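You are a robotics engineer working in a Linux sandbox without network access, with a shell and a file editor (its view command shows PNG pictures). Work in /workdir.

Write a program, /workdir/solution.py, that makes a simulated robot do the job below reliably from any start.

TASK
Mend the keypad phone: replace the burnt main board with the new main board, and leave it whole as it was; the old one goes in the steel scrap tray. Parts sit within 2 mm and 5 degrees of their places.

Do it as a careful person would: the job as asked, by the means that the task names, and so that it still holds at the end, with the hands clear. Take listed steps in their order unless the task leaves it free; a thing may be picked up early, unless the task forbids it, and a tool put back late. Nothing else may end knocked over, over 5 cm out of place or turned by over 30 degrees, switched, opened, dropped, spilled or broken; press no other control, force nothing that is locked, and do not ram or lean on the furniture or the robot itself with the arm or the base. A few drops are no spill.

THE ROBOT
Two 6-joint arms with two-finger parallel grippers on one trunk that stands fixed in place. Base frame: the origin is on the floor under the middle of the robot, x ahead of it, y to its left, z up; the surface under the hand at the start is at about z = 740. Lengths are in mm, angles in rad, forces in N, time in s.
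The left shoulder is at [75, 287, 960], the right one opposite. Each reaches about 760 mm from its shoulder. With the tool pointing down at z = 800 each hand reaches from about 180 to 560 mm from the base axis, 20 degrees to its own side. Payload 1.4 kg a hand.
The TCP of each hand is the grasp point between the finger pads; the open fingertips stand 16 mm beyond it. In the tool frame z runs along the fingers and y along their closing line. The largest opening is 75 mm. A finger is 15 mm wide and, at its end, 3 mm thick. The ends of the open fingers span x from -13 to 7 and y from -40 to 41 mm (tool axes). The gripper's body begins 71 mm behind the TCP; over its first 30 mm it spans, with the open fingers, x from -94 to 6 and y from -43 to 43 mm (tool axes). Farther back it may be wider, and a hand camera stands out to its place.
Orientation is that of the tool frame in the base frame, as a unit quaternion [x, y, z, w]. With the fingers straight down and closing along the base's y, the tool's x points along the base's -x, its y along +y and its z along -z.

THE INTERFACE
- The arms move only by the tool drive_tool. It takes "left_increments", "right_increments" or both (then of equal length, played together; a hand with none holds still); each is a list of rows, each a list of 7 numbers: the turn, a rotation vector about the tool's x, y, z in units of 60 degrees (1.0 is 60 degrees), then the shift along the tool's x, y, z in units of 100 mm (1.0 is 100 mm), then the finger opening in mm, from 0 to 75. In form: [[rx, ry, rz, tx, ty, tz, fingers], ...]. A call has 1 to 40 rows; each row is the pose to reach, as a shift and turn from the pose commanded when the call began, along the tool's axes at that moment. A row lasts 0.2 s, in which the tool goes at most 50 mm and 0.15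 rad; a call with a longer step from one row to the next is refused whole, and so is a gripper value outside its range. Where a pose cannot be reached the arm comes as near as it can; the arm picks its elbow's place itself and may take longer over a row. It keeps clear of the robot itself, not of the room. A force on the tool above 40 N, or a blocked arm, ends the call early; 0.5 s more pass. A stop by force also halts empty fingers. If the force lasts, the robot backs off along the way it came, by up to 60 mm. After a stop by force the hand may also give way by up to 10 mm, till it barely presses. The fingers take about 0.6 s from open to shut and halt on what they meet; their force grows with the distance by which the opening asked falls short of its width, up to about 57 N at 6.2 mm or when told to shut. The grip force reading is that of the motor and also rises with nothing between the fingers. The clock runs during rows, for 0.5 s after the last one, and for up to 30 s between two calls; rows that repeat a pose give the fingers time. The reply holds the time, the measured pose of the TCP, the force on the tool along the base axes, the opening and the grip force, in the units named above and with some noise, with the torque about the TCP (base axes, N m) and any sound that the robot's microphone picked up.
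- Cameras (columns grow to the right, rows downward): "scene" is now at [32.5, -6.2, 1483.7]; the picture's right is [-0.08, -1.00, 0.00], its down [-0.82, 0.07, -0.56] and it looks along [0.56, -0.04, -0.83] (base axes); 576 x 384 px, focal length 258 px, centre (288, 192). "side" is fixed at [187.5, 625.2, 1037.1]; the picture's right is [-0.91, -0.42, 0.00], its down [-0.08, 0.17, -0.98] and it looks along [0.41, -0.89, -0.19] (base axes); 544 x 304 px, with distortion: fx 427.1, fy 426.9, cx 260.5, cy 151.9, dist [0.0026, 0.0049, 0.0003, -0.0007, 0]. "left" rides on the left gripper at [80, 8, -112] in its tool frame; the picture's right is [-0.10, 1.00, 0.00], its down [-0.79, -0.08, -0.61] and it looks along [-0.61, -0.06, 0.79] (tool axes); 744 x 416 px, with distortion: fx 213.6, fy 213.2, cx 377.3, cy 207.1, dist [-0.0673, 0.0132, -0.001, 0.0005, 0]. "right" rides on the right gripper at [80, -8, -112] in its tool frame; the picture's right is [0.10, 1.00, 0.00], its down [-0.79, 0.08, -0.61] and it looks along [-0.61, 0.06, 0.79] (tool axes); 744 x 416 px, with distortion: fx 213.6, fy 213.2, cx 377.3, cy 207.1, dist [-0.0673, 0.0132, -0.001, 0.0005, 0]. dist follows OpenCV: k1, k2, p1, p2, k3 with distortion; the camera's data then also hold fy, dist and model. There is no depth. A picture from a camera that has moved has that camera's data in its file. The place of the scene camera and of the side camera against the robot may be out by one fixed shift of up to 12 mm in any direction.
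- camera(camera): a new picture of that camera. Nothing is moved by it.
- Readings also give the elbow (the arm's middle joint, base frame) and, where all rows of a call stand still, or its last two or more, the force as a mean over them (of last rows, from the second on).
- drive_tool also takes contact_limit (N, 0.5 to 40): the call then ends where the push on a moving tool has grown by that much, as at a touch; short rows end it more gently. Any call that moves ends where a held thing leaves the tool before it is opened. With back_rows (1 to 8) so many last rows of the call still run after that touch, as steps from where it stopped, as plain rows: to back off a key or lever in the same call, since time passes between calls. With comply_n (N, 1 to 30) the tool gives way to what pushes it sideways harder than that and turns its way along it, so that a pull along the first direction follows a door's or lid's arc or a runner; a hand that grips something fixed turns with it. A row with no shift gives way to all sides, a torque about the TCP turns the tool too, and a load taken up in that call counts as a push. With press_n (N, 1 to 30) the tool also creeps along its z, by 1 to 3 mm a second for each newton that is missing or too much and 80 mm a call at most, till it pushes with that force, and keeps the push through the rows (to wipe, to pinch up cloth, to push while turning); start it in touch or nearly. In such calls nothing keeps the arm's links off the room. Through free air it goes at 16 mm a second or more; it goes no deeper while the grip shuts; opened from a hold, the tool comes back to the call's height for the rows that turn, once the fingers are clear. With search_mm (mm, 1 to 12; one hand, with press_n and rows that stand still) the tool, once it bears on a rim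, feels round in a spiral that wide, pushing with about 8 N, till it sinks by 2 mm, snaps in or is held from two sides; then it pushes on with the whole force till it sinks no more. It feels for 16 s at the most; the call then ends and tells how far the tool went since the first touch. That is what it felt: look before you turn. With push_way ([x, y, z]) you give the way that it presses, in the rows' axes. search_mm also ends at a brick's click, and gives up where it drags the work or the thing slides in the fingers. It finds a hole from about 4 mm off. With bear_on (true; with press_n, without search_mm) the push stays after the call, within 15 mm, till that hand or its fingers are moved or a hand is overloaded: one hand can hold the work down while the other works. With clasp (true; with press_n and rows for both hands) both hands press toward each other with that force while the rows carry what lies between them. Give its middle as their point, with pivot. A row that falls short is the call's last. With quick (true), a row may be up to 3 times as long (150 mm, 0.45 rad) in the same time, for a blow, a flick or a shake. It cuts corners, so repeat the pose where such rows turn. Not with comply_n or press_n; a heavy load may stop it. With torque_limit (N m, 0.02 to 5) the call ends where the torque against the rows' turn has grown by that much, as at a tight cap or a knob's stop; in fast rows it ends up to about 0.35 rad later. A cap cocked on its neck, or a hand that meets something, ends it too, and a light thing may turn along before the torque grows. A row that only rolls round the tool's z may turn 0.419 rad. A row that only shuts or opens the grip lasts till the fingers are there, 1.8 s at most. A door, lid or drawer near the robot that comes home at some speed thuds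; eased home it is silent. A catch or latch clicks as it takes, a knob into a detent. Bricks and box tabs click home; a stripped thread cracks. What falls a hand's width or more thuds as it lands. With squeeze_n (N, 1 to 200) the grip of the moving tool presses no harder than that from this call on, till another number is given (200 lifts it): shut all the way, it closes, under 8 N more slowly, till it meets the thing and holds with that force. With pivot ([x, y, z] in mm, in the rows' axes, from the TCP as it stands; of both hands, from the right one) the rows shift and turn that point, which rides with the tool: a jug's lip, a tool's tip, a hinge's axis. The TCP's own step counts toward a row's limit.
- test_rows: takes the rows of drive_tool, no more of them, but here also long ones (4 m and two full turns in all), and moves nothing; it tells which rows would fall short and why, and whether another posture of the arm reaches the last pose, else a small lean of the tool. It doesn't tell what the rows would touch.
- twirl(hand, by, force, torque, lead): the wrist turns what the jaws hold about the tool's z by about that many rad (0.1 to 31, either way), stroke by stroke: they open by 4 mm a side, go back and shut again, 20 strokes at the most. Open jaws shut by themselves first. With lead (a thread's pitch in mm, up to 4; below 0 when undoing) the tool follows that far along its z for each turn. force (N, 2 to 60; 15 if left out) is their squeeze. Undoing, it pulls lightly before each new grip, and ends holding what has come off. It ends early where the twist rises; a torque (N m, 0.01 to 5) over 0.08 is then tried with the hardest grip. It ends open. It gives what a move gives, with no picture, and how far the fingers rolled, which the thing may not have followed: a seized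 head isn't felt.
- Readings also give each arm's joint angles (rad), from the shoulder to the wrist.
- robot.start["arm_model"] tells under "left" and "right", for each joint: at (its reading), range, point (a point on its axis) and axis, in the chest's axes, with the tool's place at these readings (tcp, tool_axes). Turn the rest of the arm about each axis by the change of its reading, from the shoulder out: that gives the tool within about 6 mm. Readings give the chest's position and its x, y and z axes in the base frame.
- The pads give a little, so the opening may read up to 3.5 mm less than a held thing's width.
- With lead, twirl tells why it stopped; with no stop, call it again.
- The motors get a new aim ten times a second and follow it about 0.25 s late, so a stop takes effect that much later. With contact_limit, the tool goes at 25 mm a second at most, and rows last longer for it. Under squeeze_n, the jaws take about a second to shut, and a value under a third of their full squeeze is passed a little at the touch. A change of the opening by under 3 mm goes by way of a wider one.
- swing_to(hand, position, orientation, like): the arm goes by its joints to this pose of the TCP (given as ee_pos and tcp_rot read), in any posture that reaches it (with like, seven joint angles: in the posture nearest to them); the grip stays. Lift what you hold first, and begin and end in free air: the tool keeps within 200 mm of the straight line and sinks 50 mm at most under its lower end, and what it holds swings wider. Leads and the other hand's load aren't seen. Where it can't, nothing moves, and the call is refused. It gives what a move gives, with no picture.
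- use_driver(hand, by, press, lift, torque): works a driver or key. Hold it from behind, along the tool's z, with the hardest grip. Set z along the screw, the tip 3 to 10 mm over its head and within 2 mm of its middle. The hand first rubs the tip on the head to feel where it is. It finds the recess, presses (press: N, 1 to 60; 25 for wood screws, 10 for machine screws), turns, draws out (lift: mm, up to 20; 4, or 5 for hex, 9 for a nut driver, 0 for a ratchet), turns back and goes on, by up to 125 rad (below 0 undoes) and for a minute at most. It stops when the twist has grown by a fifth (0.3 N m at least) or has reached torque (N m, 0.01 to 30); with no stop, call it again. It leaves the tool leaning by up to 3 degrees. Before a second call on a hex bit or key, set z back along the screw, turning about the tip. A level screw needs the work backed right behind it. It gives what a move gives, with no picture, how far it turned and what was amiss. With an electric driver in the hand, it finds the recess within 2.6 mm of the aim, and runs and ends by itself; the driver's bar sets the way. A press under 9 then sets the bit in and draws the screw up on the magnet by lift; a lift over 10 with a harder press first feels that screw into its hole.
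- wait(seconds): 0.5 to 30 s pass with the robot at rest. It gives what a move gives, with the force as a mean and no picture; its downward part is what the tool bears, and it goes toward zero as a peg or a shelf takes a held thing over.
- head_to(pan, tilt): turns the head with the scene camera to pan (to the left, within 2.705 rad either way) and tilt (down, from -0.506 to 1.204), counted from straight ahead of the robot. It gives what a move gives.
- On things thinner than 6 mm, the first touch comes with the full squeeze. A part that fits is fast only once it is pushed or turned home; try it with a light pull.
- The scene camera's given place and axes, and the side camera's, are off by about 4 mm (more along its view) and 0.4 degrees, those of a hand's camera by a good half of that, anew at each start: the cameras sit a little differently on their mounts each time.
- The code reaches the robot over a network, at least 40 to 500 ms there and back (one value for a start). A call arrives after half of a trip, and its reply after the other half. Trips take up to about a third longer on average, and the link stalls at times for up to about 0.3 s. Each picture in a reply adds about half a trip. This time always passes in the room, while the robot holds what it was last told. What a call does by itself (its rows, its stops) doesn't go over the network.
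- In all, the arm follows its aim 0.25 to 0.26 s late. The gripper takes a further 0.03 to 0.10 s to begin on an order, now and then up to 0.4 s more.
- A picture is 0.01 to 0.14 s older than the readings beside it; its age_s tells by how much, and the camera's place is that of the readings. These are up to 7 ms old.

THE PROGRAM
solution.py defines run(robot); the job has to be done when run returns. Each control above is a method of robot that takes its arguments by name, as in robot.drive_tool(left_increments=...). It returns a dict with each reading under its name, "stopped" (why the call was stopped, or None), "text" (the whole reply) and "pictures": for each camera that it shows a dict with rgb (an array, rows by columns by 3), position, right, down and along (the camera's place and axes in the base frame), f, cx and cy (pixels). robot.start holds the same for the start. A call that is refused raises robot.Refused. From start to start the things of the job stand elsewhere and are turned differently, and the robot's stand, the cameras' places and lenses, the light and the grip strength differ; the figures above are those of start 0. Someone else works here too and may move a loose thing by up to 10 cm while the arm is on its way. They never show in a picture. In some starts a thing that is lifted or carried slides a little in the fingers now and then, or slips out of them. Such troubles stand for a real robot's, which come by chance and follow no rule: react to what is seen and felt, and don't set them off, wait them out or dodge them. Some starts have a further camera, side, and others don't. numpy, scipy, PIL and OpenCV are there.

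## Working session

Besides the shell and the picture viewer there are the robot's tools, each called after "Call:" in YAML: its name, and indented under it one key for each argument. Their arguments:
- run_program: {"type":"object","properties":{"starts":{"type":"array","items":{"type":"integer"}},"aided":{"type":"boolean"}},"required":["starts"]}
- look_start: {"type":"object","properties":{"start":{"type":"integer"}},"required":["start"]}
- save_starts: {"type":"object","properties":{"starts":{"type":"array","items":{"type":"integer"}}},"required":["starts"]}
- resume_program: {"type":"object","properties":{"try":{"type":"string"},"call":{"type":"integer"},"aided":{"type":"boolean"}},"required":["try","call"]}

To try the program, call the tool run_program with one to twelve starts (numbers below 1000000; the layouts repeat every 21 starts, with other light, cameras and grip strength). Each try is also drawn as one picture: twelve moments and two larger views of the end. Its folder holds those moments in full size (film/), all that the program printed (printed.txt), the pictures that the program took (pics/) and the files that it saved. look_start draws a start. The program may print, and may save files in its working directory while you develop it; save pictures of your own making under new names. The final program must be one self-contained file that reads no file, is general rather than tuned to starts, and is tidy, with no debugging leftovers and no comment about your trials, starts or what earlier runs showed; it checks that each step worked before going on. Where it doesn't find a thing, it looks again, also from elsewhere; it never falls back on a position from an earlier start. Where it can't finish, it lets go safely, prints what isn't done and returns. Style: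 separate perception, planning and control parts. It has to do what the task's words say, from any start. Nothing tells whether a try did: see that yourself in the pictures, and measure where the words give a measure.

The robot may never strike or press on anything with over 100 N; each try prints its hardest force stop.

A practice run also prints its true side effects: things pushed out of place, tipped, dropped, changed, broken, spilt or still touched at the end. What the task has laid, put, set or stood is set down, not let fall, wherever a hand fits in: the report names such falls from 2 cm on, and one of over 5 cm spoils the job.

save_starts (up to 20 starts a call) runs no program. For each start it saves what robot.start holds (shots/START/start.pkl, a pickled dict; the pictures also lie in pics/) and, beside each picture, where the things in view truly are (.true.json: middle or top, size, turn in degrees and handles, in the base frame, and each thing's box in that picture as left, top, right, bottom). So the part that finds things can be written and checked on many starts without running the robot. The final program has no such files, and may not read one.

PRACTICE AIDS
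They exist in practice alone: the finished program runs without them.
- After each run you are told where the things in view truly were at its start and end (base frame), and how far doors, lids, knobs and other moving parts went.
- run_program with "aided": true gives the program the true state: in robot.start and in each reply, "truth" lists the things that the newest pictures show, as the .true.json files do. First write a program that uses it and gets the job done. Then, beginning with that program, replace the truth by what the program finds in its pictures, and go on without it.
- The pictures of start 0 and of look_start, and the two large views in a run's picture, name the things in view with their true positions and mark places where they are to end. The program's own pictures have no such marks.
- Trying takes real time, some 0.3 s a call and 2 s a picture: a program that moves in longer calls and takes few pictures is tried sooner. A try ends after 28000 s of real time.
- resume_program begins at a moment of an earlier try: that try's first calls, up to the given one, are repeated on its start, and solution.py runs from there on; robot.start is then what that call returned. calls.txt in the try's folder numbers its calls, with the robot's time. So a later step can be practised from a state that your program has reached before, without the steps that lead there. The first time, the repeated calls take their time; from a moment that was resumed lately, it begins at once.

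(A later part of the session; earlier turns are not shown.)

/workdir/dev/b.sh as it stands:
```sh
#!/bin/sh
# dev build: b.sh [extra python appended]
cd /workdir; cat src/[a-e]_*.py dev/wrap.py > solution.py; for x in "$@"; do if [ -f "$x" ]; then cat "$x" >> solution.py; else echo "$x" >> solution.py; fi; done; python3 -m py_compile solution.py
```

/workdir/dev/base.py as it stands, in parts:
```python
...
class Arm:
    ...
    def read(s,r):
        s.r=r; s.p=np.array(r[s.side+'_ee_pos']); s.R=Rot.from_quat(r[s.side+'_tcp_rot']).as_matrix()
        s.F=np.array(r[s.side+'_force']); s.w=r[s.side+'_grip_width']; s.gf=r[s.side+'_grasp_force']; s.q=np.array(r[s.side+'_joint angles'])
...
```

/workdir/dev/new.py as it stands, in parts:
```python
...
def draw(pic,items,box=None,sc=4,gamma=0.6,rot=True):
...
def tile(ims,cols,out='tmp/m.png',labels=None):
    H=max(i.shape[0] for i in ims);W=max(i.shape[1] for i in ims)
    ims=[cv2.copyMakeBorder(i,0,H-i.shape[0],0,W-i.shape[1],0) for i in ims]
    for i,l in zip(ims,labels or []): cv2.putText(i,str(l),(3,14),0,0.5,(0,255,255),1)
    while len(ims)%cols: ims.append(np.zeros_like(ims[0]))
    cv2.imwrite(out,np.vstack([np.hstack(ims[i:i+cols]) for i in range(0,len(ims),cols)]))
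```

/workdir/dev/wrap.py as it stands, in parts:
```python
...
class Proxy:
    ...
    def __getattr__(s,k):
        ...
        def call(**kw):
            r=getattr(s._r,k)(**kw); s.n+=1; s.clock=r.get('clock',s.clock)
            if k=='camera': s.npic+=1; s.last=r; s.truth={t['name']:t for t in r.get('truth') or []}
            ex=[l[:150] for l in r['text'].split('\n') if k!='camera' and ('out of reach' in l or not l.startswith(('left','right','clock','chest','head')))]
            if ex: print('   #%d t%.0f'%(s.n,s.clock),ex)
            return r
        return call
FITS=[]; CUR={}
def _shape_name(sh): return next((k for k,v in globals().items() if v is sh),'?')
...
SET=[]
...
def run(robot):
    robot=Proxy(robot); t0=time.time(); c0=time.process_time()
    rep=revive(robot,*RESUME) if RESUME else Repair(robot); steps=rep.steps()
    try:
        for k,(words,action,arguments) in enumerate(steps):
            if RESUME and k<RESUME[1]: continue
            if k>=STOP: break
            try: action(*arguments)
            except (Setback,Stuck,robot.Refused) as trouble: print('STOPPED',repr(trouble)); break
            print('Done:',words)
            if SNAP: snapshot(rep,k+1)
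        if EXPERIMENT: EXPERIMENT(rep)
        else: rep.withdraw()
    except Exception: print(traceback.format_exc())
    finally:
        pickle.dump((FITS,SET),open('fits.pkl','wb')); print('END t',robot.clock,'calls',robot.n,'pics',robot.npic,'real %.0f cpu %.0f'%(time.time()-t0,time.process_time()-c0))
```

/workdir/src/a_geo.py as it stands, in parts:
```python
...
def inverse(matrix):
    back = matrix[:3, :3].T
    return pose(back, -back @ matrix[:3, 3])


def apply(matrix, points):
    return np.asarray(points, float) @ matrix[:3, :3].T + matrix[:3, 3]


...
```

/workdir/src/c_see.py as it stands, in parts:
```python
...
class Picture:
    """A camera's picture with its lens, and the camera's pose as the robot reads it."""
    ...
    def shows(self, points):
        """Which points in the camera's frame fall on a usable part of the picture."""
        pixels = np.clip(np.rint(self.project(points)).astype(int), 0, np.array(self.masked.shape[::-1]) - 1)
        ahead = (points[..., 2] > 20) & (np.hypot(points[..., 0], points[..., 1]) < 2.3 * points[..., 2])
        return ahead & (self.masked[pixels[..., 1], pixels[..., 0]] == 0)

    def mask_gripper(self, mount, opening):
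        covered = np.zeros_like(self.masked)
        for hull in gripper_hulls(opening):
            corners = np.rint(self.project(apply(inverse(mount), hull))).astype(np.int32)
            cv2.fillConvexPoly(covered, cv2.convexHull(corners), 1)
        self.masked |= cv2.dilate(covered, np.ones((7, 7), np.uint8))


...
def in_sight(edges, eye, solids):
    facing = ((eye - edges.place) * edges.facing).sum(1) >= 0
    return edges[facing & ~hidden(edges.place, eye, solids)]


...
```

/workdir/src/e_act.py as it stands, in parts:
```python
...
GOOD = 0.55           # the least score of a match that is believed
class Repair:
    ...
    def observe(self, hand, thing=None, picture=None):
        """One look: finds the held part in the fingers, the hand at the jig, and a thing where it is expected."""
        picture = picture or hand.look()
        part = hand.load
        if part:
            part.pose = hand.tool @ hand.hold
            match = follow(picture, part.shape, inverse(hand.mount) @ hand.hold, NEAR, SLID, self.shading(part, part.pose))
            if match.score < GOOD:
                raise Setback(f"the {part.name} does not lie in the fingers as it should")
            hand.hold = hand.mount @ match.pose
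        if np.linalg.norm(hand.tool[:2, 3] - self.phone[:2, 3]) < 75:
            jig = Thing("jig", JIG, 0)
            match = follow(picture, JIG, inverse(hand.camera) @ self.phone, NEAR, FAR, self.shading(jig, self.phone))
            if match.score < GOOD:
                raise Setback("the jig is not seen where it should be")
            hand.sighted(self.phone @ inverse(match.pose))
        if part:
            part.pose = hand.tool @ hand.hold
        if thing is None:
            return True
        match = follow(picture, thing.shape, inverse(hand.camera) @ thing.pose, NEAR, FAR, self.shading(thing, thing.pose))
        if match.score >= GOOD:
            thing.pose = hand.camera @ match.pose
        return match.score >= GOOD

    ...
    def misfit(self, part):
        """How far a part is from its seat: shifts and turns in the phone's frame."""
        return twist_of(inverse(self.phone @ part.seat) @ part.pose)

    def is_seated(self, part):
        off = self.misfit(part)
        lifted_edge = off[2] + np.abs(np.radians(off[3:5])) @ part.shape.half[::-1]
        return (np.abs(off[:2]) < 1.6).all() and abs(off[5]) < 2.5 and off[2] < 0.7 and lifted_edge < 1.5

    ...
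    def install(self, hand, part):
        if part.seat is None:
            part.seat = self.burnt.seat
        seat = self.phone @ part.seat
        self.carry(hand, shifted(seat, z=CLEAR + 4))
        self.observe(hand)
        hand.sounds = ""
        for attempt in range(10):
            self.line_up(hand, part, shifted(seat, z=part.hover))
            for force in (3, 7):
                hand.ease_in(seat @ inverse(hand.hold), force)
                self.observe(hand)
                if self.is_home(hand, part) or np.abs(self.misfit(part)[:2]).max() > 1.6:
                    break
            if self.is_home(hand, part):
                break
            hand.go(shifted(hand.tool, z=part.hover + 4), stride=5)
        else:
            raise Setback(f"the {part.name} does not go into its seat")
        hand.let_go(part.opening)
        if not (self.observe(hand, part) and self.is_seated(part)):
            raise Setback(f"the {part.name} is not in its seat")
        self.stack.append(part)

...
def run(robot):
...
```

```bash
cd /workdir
head -62 runs/021_start5/printed.txt | cut -c1-170
```

```text
    search COVER 0.72 [515. 118. 770.] -89 t0 | 0.64 [515. 118. 770.] 90 t0 | 0.45 [515. 135. 770.] 88 t0
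    grip back cover left lean 15 ease 1.05
    search ? 0.86 [502. 114. 769.] 91 t2 | 0.86 [502. 114. 769.] -88 t2 | 0.42 [490. 114. 770.] 90 t1
    search BOARD 0.65 [487. 280. 753.] -95 t0 | 0.42 [487. 284. 752.] 87 t0 | 0.29 [483. 198. 755.] -95 t0
    search TRAY 0.59 [520. -80. 746.] -90 t0 | 0.59 [520. -80. 746.] 89 t0 | 0.46 [519. 119. 745.] 91 t0
Done: find the phone, the new board and the tray
STATE 1 at call 6 t 15.7 pics 2
    grip back cover left lean 15 ease 1.05
  #8 pick JIG 0.89 j2.7/1.5 COV 1.00 j0.3/0.4 seat[-0.0 0.1 0.2 -0.4 -0.2 0.0] tips[-2.7 -1.8 34.3 36.6] T[507, 115, 776] -90/0
  #11 pick JIG 0.97 j0.1/0.2 COV 0.99 j0.4/0.4 seat[ 0.2 0.1 -0.1 -0.0 -0.2 0.0] tips[-3.2 0.7 2.7 2.6] T[507, 115, 776] -90/0
   #13 t34 ['heard: pop']
  #14 lift COV 1.00 j1.1/0.1 JIG 0.96 j0.7/0.3 seat[-0.1 0.1 23.0 -0.1 0.0 0.1] tips[-3.2 -0.1 2.6 2.4] T[507, 115, 798] -90/0
  #20 park COV 0.99 j0.6/0.3 at[386.3 117.0 739.2] y-89 t0.1 tips[-4.8 -2.8 31.5 31.1] T[379, 113, 746] -90/0
Done: take off the back cover
STATE 2 at call 21 t 43.8 pics 6
    grip battery left lean 15 ease 1.04
  #24 pick JIG 0.90 j1.1/0.2 BAT 1.00 j0.3/0.2 seat[-0.2 -0.0 0.2 0.0 -0.2 0.1] tips[10.8 -0.7 40.4 40.6] T[507, 103, 777] -90/0
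  #27 pick JIG 0.95 j1.5/0.1 BAT 1.00 j0.2/0.1 seat[-0.2 -0.1 0.0 0.1 -0.1 0.0] tips[9.0 1.3 5.9 5.8] T[507, 103, 777] -90/0
  #30 lift BAT 1.00 j1.1/0.2 JIG 0.91 j0.6/0.1 seat[-0.6 -1.8 20.5 -0.4 0.2 0.1] tips[9.0 0.0 5.8 5.7] T[505, 104, 798] -90/1
  #36 park BAT 1.00 j1.1/0.5 at[406.4 -13.5 736.3] y-89 t0.0 tips[ 7.8 -1.9 33.5 33.2] T[398, -31, 743] -90/0
Done: take off the battery
STATE 3 at call 37 t 71.5 pics 10
    grip middle frame left lean 15 ease 1.05
  #40 pick JIG 0.90 j0.8/0.1 FRA 0.75 j0.6/0.7 seat[ 0.2 0.0 -0.6 0.4 -0.4 0.3] tips[-3.3 -0.7 38.8 38.5] T[507, 115, 775] -90/0
  #43 pick JIG 0.92 j0.4/0.1 FRA 0.86 j0.8/1.3 seat[-0.6 0.2 -0.7 1.0 -1.6 0.0] tips[-1.4 2.2 2.8 2.3] T[507, 115, 775] -90/0
   #45 t89 ['heard: pop']
  #46 lift FRA 0.90 j1.2/1.3 JIG 0.95 j0.3/0.1 seat[ 0.1 -2.2 22.3 -1.0 1.4 0.1] tips[-2.1 0.0 2.3 1.6] T[505, 116, 796] -90/1
  #52 park FRA 0.94 j1.8/0.5 at[387.3 266.3 739.0] y-89 t0.8 tips[-2.2 -1.6 32.8 31.6] T[380, 265, 744] -90/0
Done: take off the middle frame
STATE 4 at call 53 t 100.0 pics 14
    grip burnt board left lean 30 ease 0.99
  #56 pick JIG 0.95 j2.9/0.8 BOA 0.74 j0.7/0.2 seat[ 0.3 0.6 -0.3 0.2 -0.0 -0.1] tips[-46.5 -6.0 41.3 41.3] T[507, 115, 775] -90/0
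  #58 pick JIG 0.93 j1.8/0.3 BOA 0.63 j0.2/0.2 seat[ 0.4 0.7 -0.3 0.2 -0.1 -0.3] tips[-43.0 -3.8 4.0 4.0] T[507, 115, 775] -90/0
  #61 lift BOA 0.71 j0.6/0.4 JIG 0.95 j1.2/0.2 seat[-1.5 -2.3 22.8 -0.4 0.5 0.4] tips[-44.3 -3.3 3.7 3.8] T[505, 116, 797] -90/1
  #63 scrap BOA 0.77 j0.0/0.1 TRA 0.80 j6.8/2.8 at[520.1 -79.6 792.0] y-91 t0.2 tips[-44.3 -3.2 3.7 3.8] T[510, -85, 795] -92/1
  #69 scrap BOA 0.77 j1.7/0.8 at[523.8 -79.5 747.9] y-90 t0.3 tips[-46.3 -5.7 27.5 27.4] T[514, -85, 750] -91/0
  #69 scrap TRA 0.63 j1.6/1.0 at[522.9 -74.4 749.4] y-89 t3.0 T[512, -80, 751] -90/0
Done: put the burnt board in the scrap tray
STATE 5 at call 70 t 128.4 pics 19
    grip new board left lean 15 ease 1.05
  #73 pick BOA 0.86 j4.6/2.6 at[487.9 275.5 754.9] y-93 t0.4 tips[-50.4 -1.8 38.1 38.3] T[479, 274, 758] -94/0
  #76 pick BOA 0.80 j0.7/0.7 at[487.4 275.5 755.3] y-92 t0.3 tips[-45.5 -1.6 3.0 3.0] T[479, 274, 758] -94/0
  #79 lift BOA 0.85 j0.9/0.6 at[483.1 276.1 779.7] y-92 t0.7 tips[-44.4 -1.6 2.6 2.8] T[475, 275, 783] -94/1
  #82 install BOA 0.85 j0.1/0.1 JIG 0.94 j1.9/0.4 seat[ 0.7 1.1 27.3 -0.1 -0.1 -0.8] tips[-44.4 -1.6 2.6 2.7] T[508, 114, 802] -91/0
  #84 line_up BOA 0.86 j0.2/0.2 JIG 0.96 j0.4/0.0 seat[ 0.2 -0.1 4.4 -0.2 0.0 -0.2] tips[-44.4 -1.8 2.9 3.0] T[507, 115, 779] -91/0
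  #86 install BOA 0.85 j0.1/0.0 JIG 0.96 j0.7/0.1 seat[-1.8 0.6 1.8 -0.0 0.3 0.0] tips[-44.4 -1.8 2.8 3.0] T[508, 117, 777] -90/0
  #90 line_up BOA 0.86 j0.1/0.1 JIG 0.95 j0.5/0.1 seat[ 0.3 -0.5 5.0 -0.2 0.2 0.1] tips[-44.4 -1.9 2.9 3.1] T[506, 115, 780] -90/0
  #92 install BOA 0.85 j0.2/0.1 JIG 0.94 j0.5/0.2 seat[0.2 1.6 1.9 0.6 0.1 0.3] tips[-44.4 -1.7 2.8 2.9] T[509, 115, 777] -90/1
  #95 line_up BOA 0.86 j0.1/0.1 JIG 0.95 j1.0/0.1 seat[-0.1 -1.0 5.3 -0.3 0.1 -0.1] tips[-44.4 -1.8 2.8 2.9] T[506, 115, 780] -90/0
  #97 install BOA 0.84 j0.0/0.1 JIG 0.97 j0.5/0.2 seat[ 0.2 -0.2 -0.2 0.1 0.2 0.2] tips[-44.4 -1.8 2.8 2.9] T[507, 115, 774] -90/0
  #101 install JIG 0.97 j0.9/0.2 BOA 0.87 j0.4/0.2 seat[-0.0 0.1 -0.2 -0.1 0.3 0.2] tips[-44.9 -3.2 29.5 29.7] T[507, 115, 775] -90/0
Done: fit the new board
STATE 6 at call 102 t 190.5 pics 30
    grip middle frame left lean 15 ease 1.05
  #104 pick FRA 0.91 j1.0/0.3 at[387.7 267.0 738.4] y-89 t1.0 tips[-0.8 2.7 38.7 38.9] T[380, 265, 744] -90/0
  #106 pick FRA 0.93 j0.8/0.1 at[386.8 266.9 738.4] y-89 t0.9 tips[-2.1 1.4 0.6 0.7] T[380, 265, 744] -90/0
  #109 lift FRA 0.91 j0.7/0.3 at[386.4 266.3 763.1] y-89 t0.6 tips[-2.4 0.1 1.0 1.1] T[380, 265, 769] -90/0
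  #112 install FRA 0.89 j0.2/0.2 JIG 0.96 j1.1/0.4 seat[-1.4 1.4 28.4 0.7 0.1 0.2] tips[-2.2 0.1 0.9 0.9] T[508, 118, 802] -90/2
  #114 line_up FRA 0.83 j0.1/0.1 JIG 0.95 j0.8/0.3 seat[ 1.6 0.9 7.5 -0.3 0.3 -0.1] tips[-2.3 0.1 0.9 0.9] T[508, 114, 782] -90/1
  #117 line_up FRA 0.81 j0.5/0.4 JIG 0.93 j0.3/0.1 seat[ 0.4 1.1 8.9 0.3 -0.0 0.1] tips[-2.5 0.1 1.4 1.2] T[508, 116, 783] -90/1
  #119 install FRA 0.83 j0.2/0.3 JIG 0.94 j1.4/0.1 seat[0.1 2.0 6.1 0.5 1.0 0.2] tips[-2.4 0.1 1.1 1.1] T[509, 116, 780] -90/1
  #125 line_up FRA 0.80 j0.8/0.5 JIG 0.95 j1.1/0.1 seat[ 1.4 1.0 6.9 0.2 -0.4 -0.3] tips[-2.9 0.0 1.9 1.6] T[508, 115, 782] -90/1
```

View /workdir/runs/021_start5/film.png

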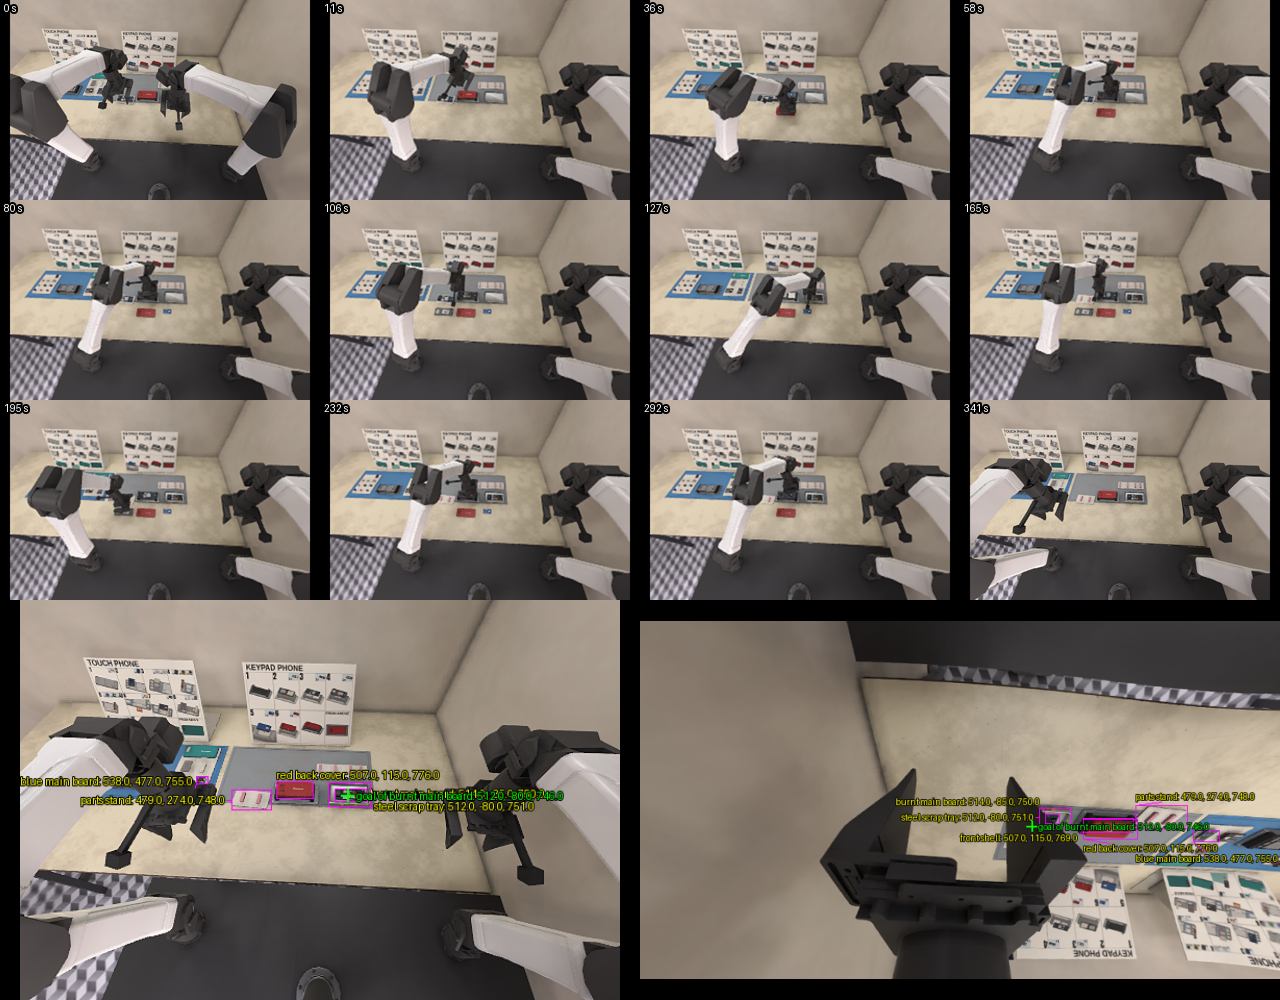

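```bash
cd /workdir; ls runs/021_start5/pics | head -4; cat runs/021_start5/pics/008_left.json | head -c 600; cat >> dev/new.py <<'E'
import json,os
def runpic(run,call,side=None,mount=None,width=None):
    f=glob.glob(f'/workdir/runs/{run}/pics/{call:03d}_{side or "*"}.png')[0]; d=json.load(open(f[:-3]+'json')); d['rgb']=cv2.imread(f)[...,::-1].copy(); p=Picture(d)
    if mount is not None: p.mask_gripper(mount,width)
    return p
def fits(run): return pickle.load(open(f'/workdir/runs/{run}/fits.pkl','rb'))[0]
def fitpic(run,f): return runpic(run,f['call'],f['side'],f['mount'],f['width'])
def overlay(run,call,sc=4,only=None,dots=True):
    F=[f for f in fits(run) if f['call']==call and (only is None or f['shape'] in only)]; p=fitpic(run,F[0]); items=[]
    for f,c in zip(F,[(0,255,0),(0,0,255),(255,255,0),(255,0,255)]):
        E=in_sight(globals()[f['shape']].edges,inverse(f['pose'])[:3,3],f['solids']); items.append((E[p.shows(apply(f['pose'],E.place))],f['pose'],c))
    return draw(p,items,sc=sc)
E
cat > dev/ov.py <<'E'
exec(open('/workdir/dev/new.py').read())
a=sys.argv[1:]; sc=float(a[0]); cols=int(a[1]); ims=[];lab=[]
for x in a[2:]:
    if '_' in x: run=x; continue
    c,*only=x.split(':'); ims.append(overlay(run,int(c),sc,only or None)); lab.append(run[4:]+' '+c)
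tile(ims,cols,labels=lab)
E
python3 dev/ov.py 4 3 021_start5 43:FRAME 117:FRAME 104
```

```text
000_left.json
000_left.png
000_right.json
000_right.pngcat: runs/021_start5/pics/008_left.json: No such file or directory
Traceback (most recent call last):
  File "/workdir/dev/ov.py", line 5, in <module>
    c,*only=x.split(':'); ims.append(overlay(run,int(c),sc,only or None)); lab.append(run[4:]+' '+c)
                                     ~~~~~~~^^^^^^^^^^^^^^^^^^^^^^^^^^^^
  File "<string>", line 36, in overlay
  File "<string>", line 34, in fitpic
  File "<string>", line 30, in runpic
IndexError: list index out of range
```

View /workdir/tmp/m.png

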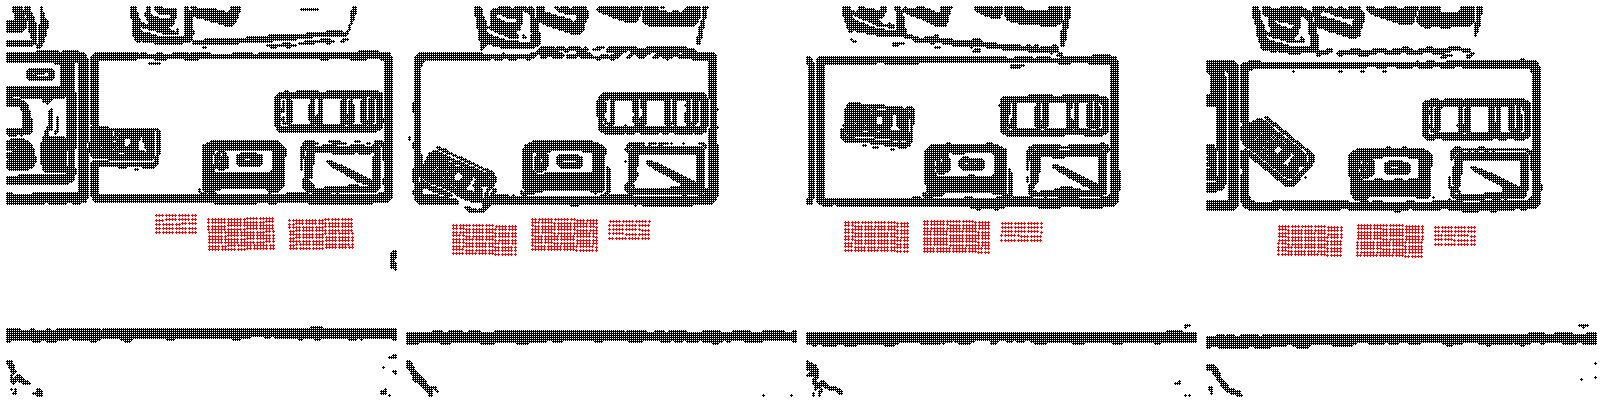

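```bash
cd /workdir; ls runs/021_start5/pics | grep png | tr '\n' ' '; du -sh runs; df -h /workdir | tail -1
python3 - <<'E'
import re
s=open('dev/wrap.py').read()
s=s.replace("if k=='camera': s.npic+=1;","if k=='camera':\n                d=dict(r['pictures'][kw['camera']]); d['rgb']=cv2.imencode('.png',d['rgb'])[1]; PICS[s.n]=d\n            if k=='camera': s.npic+=1;")
s=s.replace("FITS=[]; CUR={}","FITS=[]; CUR={}; PICS={}").replace("pickle.dump((FITS,SET),open('fits.pkl','wb'));","pickle.dump((FITS,SET),open('fits.pkl','wb')); pickle.dump(PICS,open('allpics.pkl','wb'));")
open('dev/wrap.py','w').write(s)
s=open('dev/new.py').read()
s=s.replace("""    f=glob.glob(f'/workdir/runs/{run}/pics/{call:03d}_{side or "*"}.png')[0]; d=json.load(open(f[:-3]+'json')); d['rgb']=cv2.imread(f)[...,::-1].copy(); p=Picture(d)""",
"""    if _AP.get('run')!=run: _AP.update(run=run,d=pickle.load(open(f'/workdir/runs/{run}/allpics.pkl','rb')))
    d=dict(_AP['d'][call]); d['rgb']=cv2.imdecode(d['rgb'],1); p=Picture(d)""").replace("import json,os","import json,os\n_AP={}")
open('dev/new.py','w').write(s)
s=open('src/e_act.py').read()
s=s.replace("""        if match.score >= GOOD:
            thing.pose = hand.camera @ match.pose
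""","""        if match.score >= GOOD and not (thing in self.stack and thing.snaps):
            thing.pose = hand.camera @ match.pose
""")
s=s.replace("""        if not (self.observe(hand, part) and self.is_seated(part)):""","""        if not (self.observe(hand, part) and self.is_seated(part, 1.6 if part.snaps else 1.0)):""")
s=s.replace("""    def is_seated(self, part):
        off = self.misfit(part)
""","""    def is_seated(self, part, slack=1.0):
        off = self.misfit(part) / slack
""")
open('src/e_act.py','w').write(s)
E
dev/b.sh
```

```text
000_left.png 000_right.png 000_scene.png 000_side.png 004_scene.png 006_left.png 011_left.png 015_left.png 019_left.png 027_left.png 031_left.png 035_left.png 039_left.png 047_left.png 051_left.png 055_left.png 059_left.png 067_left.png 072_left.png 074_left.png 078_left.png 081_left.png 088_left.png 092_left.png 096_left.png 100_left.png 103_left.png 106_left.png 108_left.png 113_left.png 115_left.png 119_left.png 122_left.png 126_left.png 130_left.png 132_left.png 135_left.png 139_left.png 141_left.png 145_left.png 147_left.png 154_left.png 157_left.png 159_left.png 163_left.png 167_left.png 170_left.png 173_left.png 177_left.png 179_left.png 181_left.png 186_left.png 189_left.png 191_left.png 194_left.png 198_left.png 202_left.png 205_left.png 207_left.png 211_left.png 585M	runs
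/dev/vda        252G  4.0G   78G   5% /
```

Call:
run_program:
  starts: [0,1,12]
  aided: true

```text
start 0: the program ran to its end; ended at 322 s after 166 calls; force stops 0; side effects: none; picture: runs/022_start0/film.png
truly, at the start (base frame, mm): new main board middle [559.0, 146.0, 758.0], turned -93.0 degrees; front shell middle [507.0, -85.0, 769.0], turned -90.0 degrees; red back cover middle [507.0, -85.0, 776.0], turned -90.0 degrees; scrap top [512.0, -280.0, 746.0], turned -90.0 degrees; steel scrap tray middle [512.0, -280.0, 751.0], turned -90.0 degrees; parts stand middle [559.0, 146.0, 748.0], turned -93.0 degrees; blue main board middle [538.0, 277.0, 755.0], turned -90.0 degrees; parts stand middle [625.0, -255.0, 748.0], turned -90.0 degrees
truly, at the end (base frame, mm): new main board middle [507.0, -85.0, 775.0], turned -90.0 degrees; front shell middle [507.0, -85.0, 769.0], turned -90.0 degrees; grey middle frame middle [507.0, -85.0, 775.0], turned -90.0 degrees; red back cover middle [507.0, -85.0, 776.0], turned -90.0 degrees; burnt main board middle [515.0, -283.0, 750.0], turned -92.0 degrees; scrap top [512.0, -280.0, 746.0], turned -90.0 degrees; steel scrap tray middle [512.0, -280.0, 751.0], turned -90.0 degrees; blue main board middle [538.0, 277.0, 755.0], turned -90.0 degrees; black phone battery middle [538.0, 359.0, 757.0], turned -90.0 degrees
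y right lean 25 ease 1.01
  #118 pick BAT 0.93 j0.5/0.1 at[424.2 49.8 737.2] y-89 t0.2 tips[11.8 2.3 44.7 44.6] T[409, 34, 743] -90/0
  #121 pick BAT 0.92 j0.2/0.1 at[424.2 49.9 737.4] y-89 t0.1 tips[15.2 -0.1 5.5 5.6] T[409, 34, 743] -90/0
  #124 lift BAT 0.92 j0.2/0.3 at[421.8 47.7 759.6] y-89 t0.6 tips[15.3 -0.1 6.1 6.2] T[407, 32, 765] -90/1
  #127 install BAT 0.92 j0.1/0.1 JIG 0.99 j0.9/0.2 seat[ 0.7 -0.2 29.2 0.2 -0.4 -0.1] tips[15.3 -0.0 6.1 6.2] T[507, -97, 806] -90/1
  #129 line_up BAT 0.93 j0.3/0.2 JIG 0.97 j1.0/0.1 seat[ 0.8 0.3 9.1 -0.2 -0.2 0.0] tips[15.1 -0.1 5.9 6.0] T[507, -97, 786] -90/1
  #131 install BAT 0.82 j0.3/0.2 JIG 0.94 j1.0/0.1 seat[ 0.1 0.3 -0.1 -0.2 -0.3 0.0] tips[15.4 -0.1 6.0 6.1] T[507, -97, 777] -90/0
  #135 install JIG 0.99 j0.6/0.2 BAT 0.85 j0.8/0.5 seat[ 0.6 0.1 0.6 -0.2 0.2 0.1] tips[15.8 -2.9 31.4 31.8] T[507, -97, 777] -90/0
Done: fit the battery
STATE 8 at call 136 t 262.1 pics 41
    grip back cover right lean 25 ease 1.01
  #138 pick COV 0.98 j0.9/0.2 at[404.0 -81.9 739.7] y-89 t0.4 tips[ 1.4 0.8 39.1 38.8] T[389, -85, 746] -90/0
  #140 pick COV 0.92 j0.6/0.2 at[404.4 -81.8 739.3] y-89 t0.3 tips[ 2.5 -0.7 2.3 2.2] T[389, -85, 746] -90/0
  #143 lift COV 0.95 j1.1/0.1 at[402.0 -83.0 763.7] y-89 t0.7 tips[ 2.4 -0.1 2.1 2.1] T[387, -85, 770] -90/1
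  #146 install COV 0.97 j0.2/0.2 JIG 0.99 j2.4/0.3 seat[-1.6 0.2 29.0 0.5 -0.1 -0.1] tips[ 2.2 -0.1 1.9 2.1] T[507, -83, 805] -90/0
  #148 line_up COV 0.98 j0.0/0.1 JIG 0.95 j2.0/0.2 seat[ 1.9 0.7 11.6 -0.4 -0.4 -0.1] tips[ 2.2 -0.1 2.0 2.1] T[508, -87, 788] -90/1
  #150 line_up COV 0.98 j0.1/0.0 JIG 0.98 j0.7/0.2 seat[-0.9 -0.4 12.3 -0.1 -0.1 0.1] tips[ 2.1 -0.1 2.0 2.0] T[507, -84, 788] -90/1
  #152 install COV 0.98 j0.0/0.5 JIG 0.91 j1.1/0.2 seat[-1.4 0.6 5.1 0.3 -0.7 0.2] tips[ 2.2 -0.1 1.9 2.0] T[508, -84, 781] -90/0
  #154 install COV 0.98 j0.1/0.7 JIG 0.91 j0.7/0.1 seat[-1.3 0.5 4.9 -0.0 -0.7 0.2] tips[ 2.1 -0.1 1.9 1.9] T[507, -84, 781] -90/0
  #157 line_up COV 0.97 j0.1/0.1 JIG 0.97 j1.7/0.3 seat[ 1.0 -0.5 12.0 -0.0 -0.0 -0.1] tips[ 2.1 -0.1 2.0 1.9] T[507, -86, 788] -90/0
   #158 t310 ['heard: snap']
  #159 install COV 0.98 j0.2/0.3 JIG 0.99 j0.7/0.2 seat[-0.1 0.1 -0.3 0.1 -0.4 -0.0] tips[ 2.2 -0.1 1.9 1.9] T[507, -85, 776] -90/0
  #163 install JIG 0.98 j0.8/0.3 COV 1.00 j0.5/0.3 seat[-0.0 0.0 0.2 0.3 -0.2 -0.1] tips[ 2.9 -1.8 27.7 28.6] T[507, -85, 776] -90/0
Done: fit the back cover
STATE 9 at call 164 t 315.8 pics 52
END t 321.5 calls 166 pics 52 real 452 cpu 25

start 1: the program ran to its end; ended at 347 s after 170 calls; force stops 0; side effects: none; picture: runs/022_start1/film.png
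truly, at the start (base frame, mm): new main board middle [485.0, 201.0, 758.0], turned -113.0 degrees; front shell middle [507.0, 15.0, 769.0], turned -90.0 degrees; red back cover middle [507.0, 15.0, 776.0], turned -90.0 degrees; scrap top [512.0, -180.0, 746.0], turned -90.0 degrees; parts stand middle [485.0, 201.0, 748.0], turned -113.0 degrees; steel scrap tray middle [512.0, -180.0, 751.0], turned -90.0 degrees; blue main board middle [538.0, 377.0, 755.0], turned -90.0 degrees
truly, at the end (base frame, mm): new main board middle [507.0, 15.0, 775.0], turned -90.0 degrees; front shell middle [507.0, 15.0, 769.0], turned -90.0 degrees; red back cover middle [507.0, 15.0, 776.0], turned -90.0 degrees; burnt main board middle [518.0, -181.0, 750.0], turned -91.0 degrees; scrap top [512.0, -180.0, 746.0], turned -90.0 degrees; parts stand middle [485.0, 201.0, 748.0], turned -113.0 degrees; steel scrap tray middle [512.0, -180.0, 751.0], turned -90.0 degrees; blue main board middle [538.0, 377.0, 755.0], turned -90.0 degrees; black phone battery middle [538.0, 459.0, 757.0], turned -90.0 degrees
10.5 1.9 41.1 41.2] T[406, -136, 743] -91/0
  #119 pick BAT 0.99 j0.9/0.2 at[ 409.0 -138.1 741.3] y-89 t2.1 tips[9.7 1.2 5.9 5.8] T[406, -136, 743] -91/0
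  #122 lift BAT 0.98 j1.1/0.3 at[ 409.3 -136.6 761.9] y-89 t1.6 tips[9.2 0.1 7.1 7.0] T[406, -135, 763] -91/1
  #125 install BAT 0.97 j0.3/0.4 JIG 0.76 j1.1/0.5 seat[-0.8 1.5 31.7 0.8 0.4 0.3] tips[9.5 0.0 6.8 7.0] T[509, 4, 809] -90/0
  #127 line_up BAT 0.91 j0.1/0.1 JIG 0.75 j1.1/0.5 seat[ 0.0 0.5 8.7 -0.2 -0.3 0.0] tips[9.5 0.0 6.8 6.9] T[507, 3, 786] -90/1
  #129 install BAT 0.96 j0.1/0.4 JIG 0.80 j1.1/0.4 seat[-0.2 -0.2 -0.1 -0.6 0.0 -0.2] tips[9.6 0.0 6.7 6.9] T[507, 3, 777] -90/0
  #133 install JIG 0.68 j1.7/0.5 BAT 0.98 j0.2/0.3 seat[-0.3 0.0 -0.1 -0.4 0.1 0.0] tips[ 9.7 -1.2 32.7 32.8] T[507, 3, 777] -90/0
Done: fit the battery
STATE 8 at call 134 t 265.0 pics 41
    grip back cover left lean 35 ease 0.97
  #136 pick COV 0.99 j1.2/0.4 at[399.6 6.8 739.1] y-89 t0.5 tips[-1.2 4.8 40.9 40.9] T[392, 15, 746] -90/0
  #140 pick COV 0.94 j0.4/0.1 at[400.0 7.0 739.2] y-89 t0.6 tips[-2.0 1.2 2.1 1.9] T[392, 15, 746] -90/0
  #143 lift COV 0.94 j0.8/0.2 at[399.3 8.6 762.8] y-89 t0.4 tips[-2.1 -0.0 2.0 1.8] T[391, 16, 769] -90/0
  #146 install COV 0.93 j0.2/0.0 JIG 0.80 j2.3/0.1 seat[ 4.6 1.4 30.0 0.3 -0.1 0.1] tips[-1.8 -0.0 1.9 1.7] T[508, 11, 806] -90/0
  #150 line_up COV 0.94 j0.1/0.1 JIG 0.74 j1.4/0.2 seat[-1.3 1.3 12.9 -0.1 0.0 0.1] tips[-1.8 -0.1 1.8 1.6] T[508, 17, 789] -90/0
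  #152 line_up COV 0.93 j0.0/0.0 JIG 0.74 j0.5/0.2 seat[ 0.4 1.3 13.1 0.1 -0.1 0.4] tips[-1.8 -0.1 1.8 1.6] T[508, 15, 789] -90/0
  #154 line_up COV 0.93 j0.0/0.0 JIG 0.78 j0.7/0.5 seat[ 0.8 0.3 11.1 0.4 0.1 0.5] tips[-1.8 -0.1 1.8 1.6] T[507, 14, 787] -90/0
  #156 install COV 0.93 j0.0/0.1 JIG 0.77 j1.7/0.3 seat[0.7 1.8 5.5 0.0 0.3 0.3] tips[-1.8 -0.1 1.8 1.6] T[509, 15, 781] -90/1
  #159 line_up COV 0.93 j0.0/0.0 JIG 0.73 j1.1/0.5 seat[ 0.8 0.6 12.1 0.5 -0.2 0.3] tips[-1.8 -0.1 1.8 1.6] T[507, 14, 788] -90/1
  #161 install COV 0.94 j0.0/0.1 JIG 0.79 j1.1/0.4 seat[-0.2 0.1 2.1 -0.7 0.2 -0.0] tips[-1.8 -0.1 1.8 1.7] T[507, 15, 778] -90/1
   #162 t334 ['heard: snap']
  #163 install COV 0.94 j0.1/0.6 JIG 0.81 j0.9/0.4 seat[ 0.2 0.1 -0.2 0.2 0.3 -0.3] tips[-1.9 -0.1 2.0 1.5] T[507, 15, 776] -90/0
  #167 install JIG 0.72 j2.1/0.5 COV 0.99 j0.5/0.6 seat[ 0.1 0.3 0.3 0.5 -0.2 -0.2] tips[-2.5 -1.5 27.2 26.5] T[507, 15, 776] -90/0
Done: fit the back cover
STATE 9 at call 168 t 341.4 pics 53
END t 347.3 calls 170 pics 53 real 481 cpu 24

start 12: the program ran to its end; ended at 1093 s after 483 calls; force stops 0; side effects: none; picture: runs/022_start12/film.png
truly, at the start (base frame, mm): new main board middle [609.0, 240.0, 758.0], turned -96.0 degrees; front shell middle [507.0, 65.0, 769.0], turned -90.0 degrees; red back cover middle [507.0, 65.0, 776.0], turned -90.0 degrees; scrap top [512.0, -130.0, 746.0], turned -90.0 degrees; steel scrap tray middle [512.0, -130.0, 751.0], turned -90.0 degrees; parts stand middle [609.0, 240.0, 748.0], turned -96.0 degrees; blue main board middle [538.0, 427.0, 755.0], turned -90.0 degrees; black phone battery middle [538.0, 509.0, 757.0], turned -90.0 degrees; white speaker cover middle [612.0, 439.0, 752.0], turned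 -90.0 degrees; parts stand middle [610.0, 475.0, 748.0], turned -90.0 degrees; parts stand middle [625.0, -105.0, 748.0], turned -90.0 degrees
truly, at the end (base frame, mm): new main board middle [507.0, 65.0, 775.0], turned -90.0 degrees; front shell middle [507.0, 65.0, 769.0], turned -90.0 degrees; red back cover middle [507.0, 65.0, 776.0], turned -90.0 degrees; burnt main board middle [517.0, -136.0, 750.0], turned -90.0 degrees; scrap top [512.0, -130.0, 746.0], turned -90.0 degrees; steel scrap tray middle [512.0, -130.0, 751.0], turned -90.0 degrees; blue main board middle [538.0, 427.0, 755.0], turned -90.0 degrees
   grip battery left lean 30 ease 0.99
  #433 pick BAT 0.01 j0.3/0.1 at[408.4 -45.7 736.3] y-90 t1.4 tips[11.9 -0.1 43.6 43.8] T[302, -33, 743] -89/0
Setback: the battery is not where it was.
    search BATTERY 1.00 [311. -19. 737.] -90 t2 | 0.68 [311. -43. 738.] 89 t4 | 0.46 [310. -26. 740.] 90 t5
    search BATTERY 0.97 [311. -18. 740.] -89 t1 | 0.68 [310. -42. 740.] 90 t4 | 0.39 [307. -17. 757.] -179 t6
    grip battery left lean 30 ease 0.99
  #441 pick BAT 1.00 j2.2/1.1 at[310.5 -20.6 737.8] y-90 t0.6 tips[10.3 -0.2 42.3 42.7] T[302, -33, 743] -89/0
  #443 pick BAT 1.00 j0.7/0.3 at[310.3 -21.0 737.2] y-90 t0.4 tips[9.7 0.1 7.5 7.6] T[302, -33, 743] -89/0
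  #445 pick BAT 1.00 j0.3/0.2 at[310.3 -21.3 737.1] y-90 t0.5 tips[ 9.8 -0.8 6.3 6.4] T[302, -33, 743] -89/0
  #448 lift BAT 1.00 j1.7/0.1 at[307.2 -19.4 760.7] y-90 t0.7 tips[ 9.4 -0.0 6.6 6.7] T[299, -30, 766] -89/1
  #451 install BAT 0.96 j0.1/0.1 JIG 0.71 j0.6/0.3 seat[ 0.3 -1.3 29.7 0.5 0.5 0.2] tips[9.5 0.0 6.6 6.6] T[506, 52, 806] -90/1
  #454 line_up BAT 0.97 j0.1/0.1 JIG 0.76 j0.8/0.2 seat[ 0.3 0.6 10.6 -0.2 0.2 0.3] tips[ 9.6 -0.0 6.5 6.6] T[508, 52, 787] -90/1
  #456 install BAT 0.93 j0.1/0.1 JIG 0.79 j1.4/0.3 seat[-0.5 -0.2 0.5 -0.5 0.3 -0.0] tips[ 9.5 -0.0 6.5 6.7] T[507, 53, 777] -90/0
  #460 install JIG 0.71 j0.8/0.3 BAT 0.99 j0.2/0.4 seat[-0.5 -0.1 0.4 -0.3 -0.0 0.0] tips[ 9.0 -2.8 32.4 32.3] T[507, 53, 777] -90/0
Done: fit the battery
STATE 8 at call 461 t 1048.3 pics 163
    grip back cover left lean 25 ease 1.01
  #463 pick COV 0.99 j0.6/0.2 at[397.8 85.9 738.4] y-91 t0.1 tips[ 0.8 0.4 41.1 41.4] T[388, 85, 746] -90/0
  #465 pick COV 0.99 j0.5/0.3 at[398.1 86.3 738.3] y-90 t0.1 tips[-1.6 -1.9 2.5 2.2] T[388, 85, 746] -90/0
  #468 lift COV 0.99 j2.6/0.1 at[393.7 87.2 763.6] y-91 t0.1 tips[-1.7 -0.1 2.8 2.3] T[384, 86, 771] -90/0
  #471 install COV 0.99 j0.2/0.0 JIG 0.90 j2.3/0.3 seat[ 5.5 -1.6 31.1 0.2 0.1 0.1] tips[-1.5 -0.1 2.7 2.1] T[506, 59, 807] -90/0
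  #474 line_up COV 0.99 j0.0/0.1 JIG 0.86 j1.6/0.2 seat[ 0.4 0.8 12.8 -0.1 0.2 0.3] tips[-1.5 -0.1 2.6 2.2] T[508, 65, 789] -90/0
   #475 t1080 ['heard: snap']
  #476 install COV 0.99 j0.1/0.3 JIG 0.85 j0.2/0.3 seat[ 0.2 0.1 -0.1 -0.1 0.1 -0.1] tips[-1.6 -0.1 2.7 2.1] T[507, 65, 776] -90/0
  #480 install JIG 0.86 j0.8/0.3 COV 1.00 j0.3/0.3 seat[ 0.2 -0.1 0.1 -0.2 -0.2 -0.2] tips[-2.6 -3.4 29.2 28.1] T[507, 65, 776] -90/0
Done: fit the back cover
STATE 9 at call 481 t 1087.0 pics 170
END t 1092.9 calls 483 pics 170 real 1543 cpu 60
```

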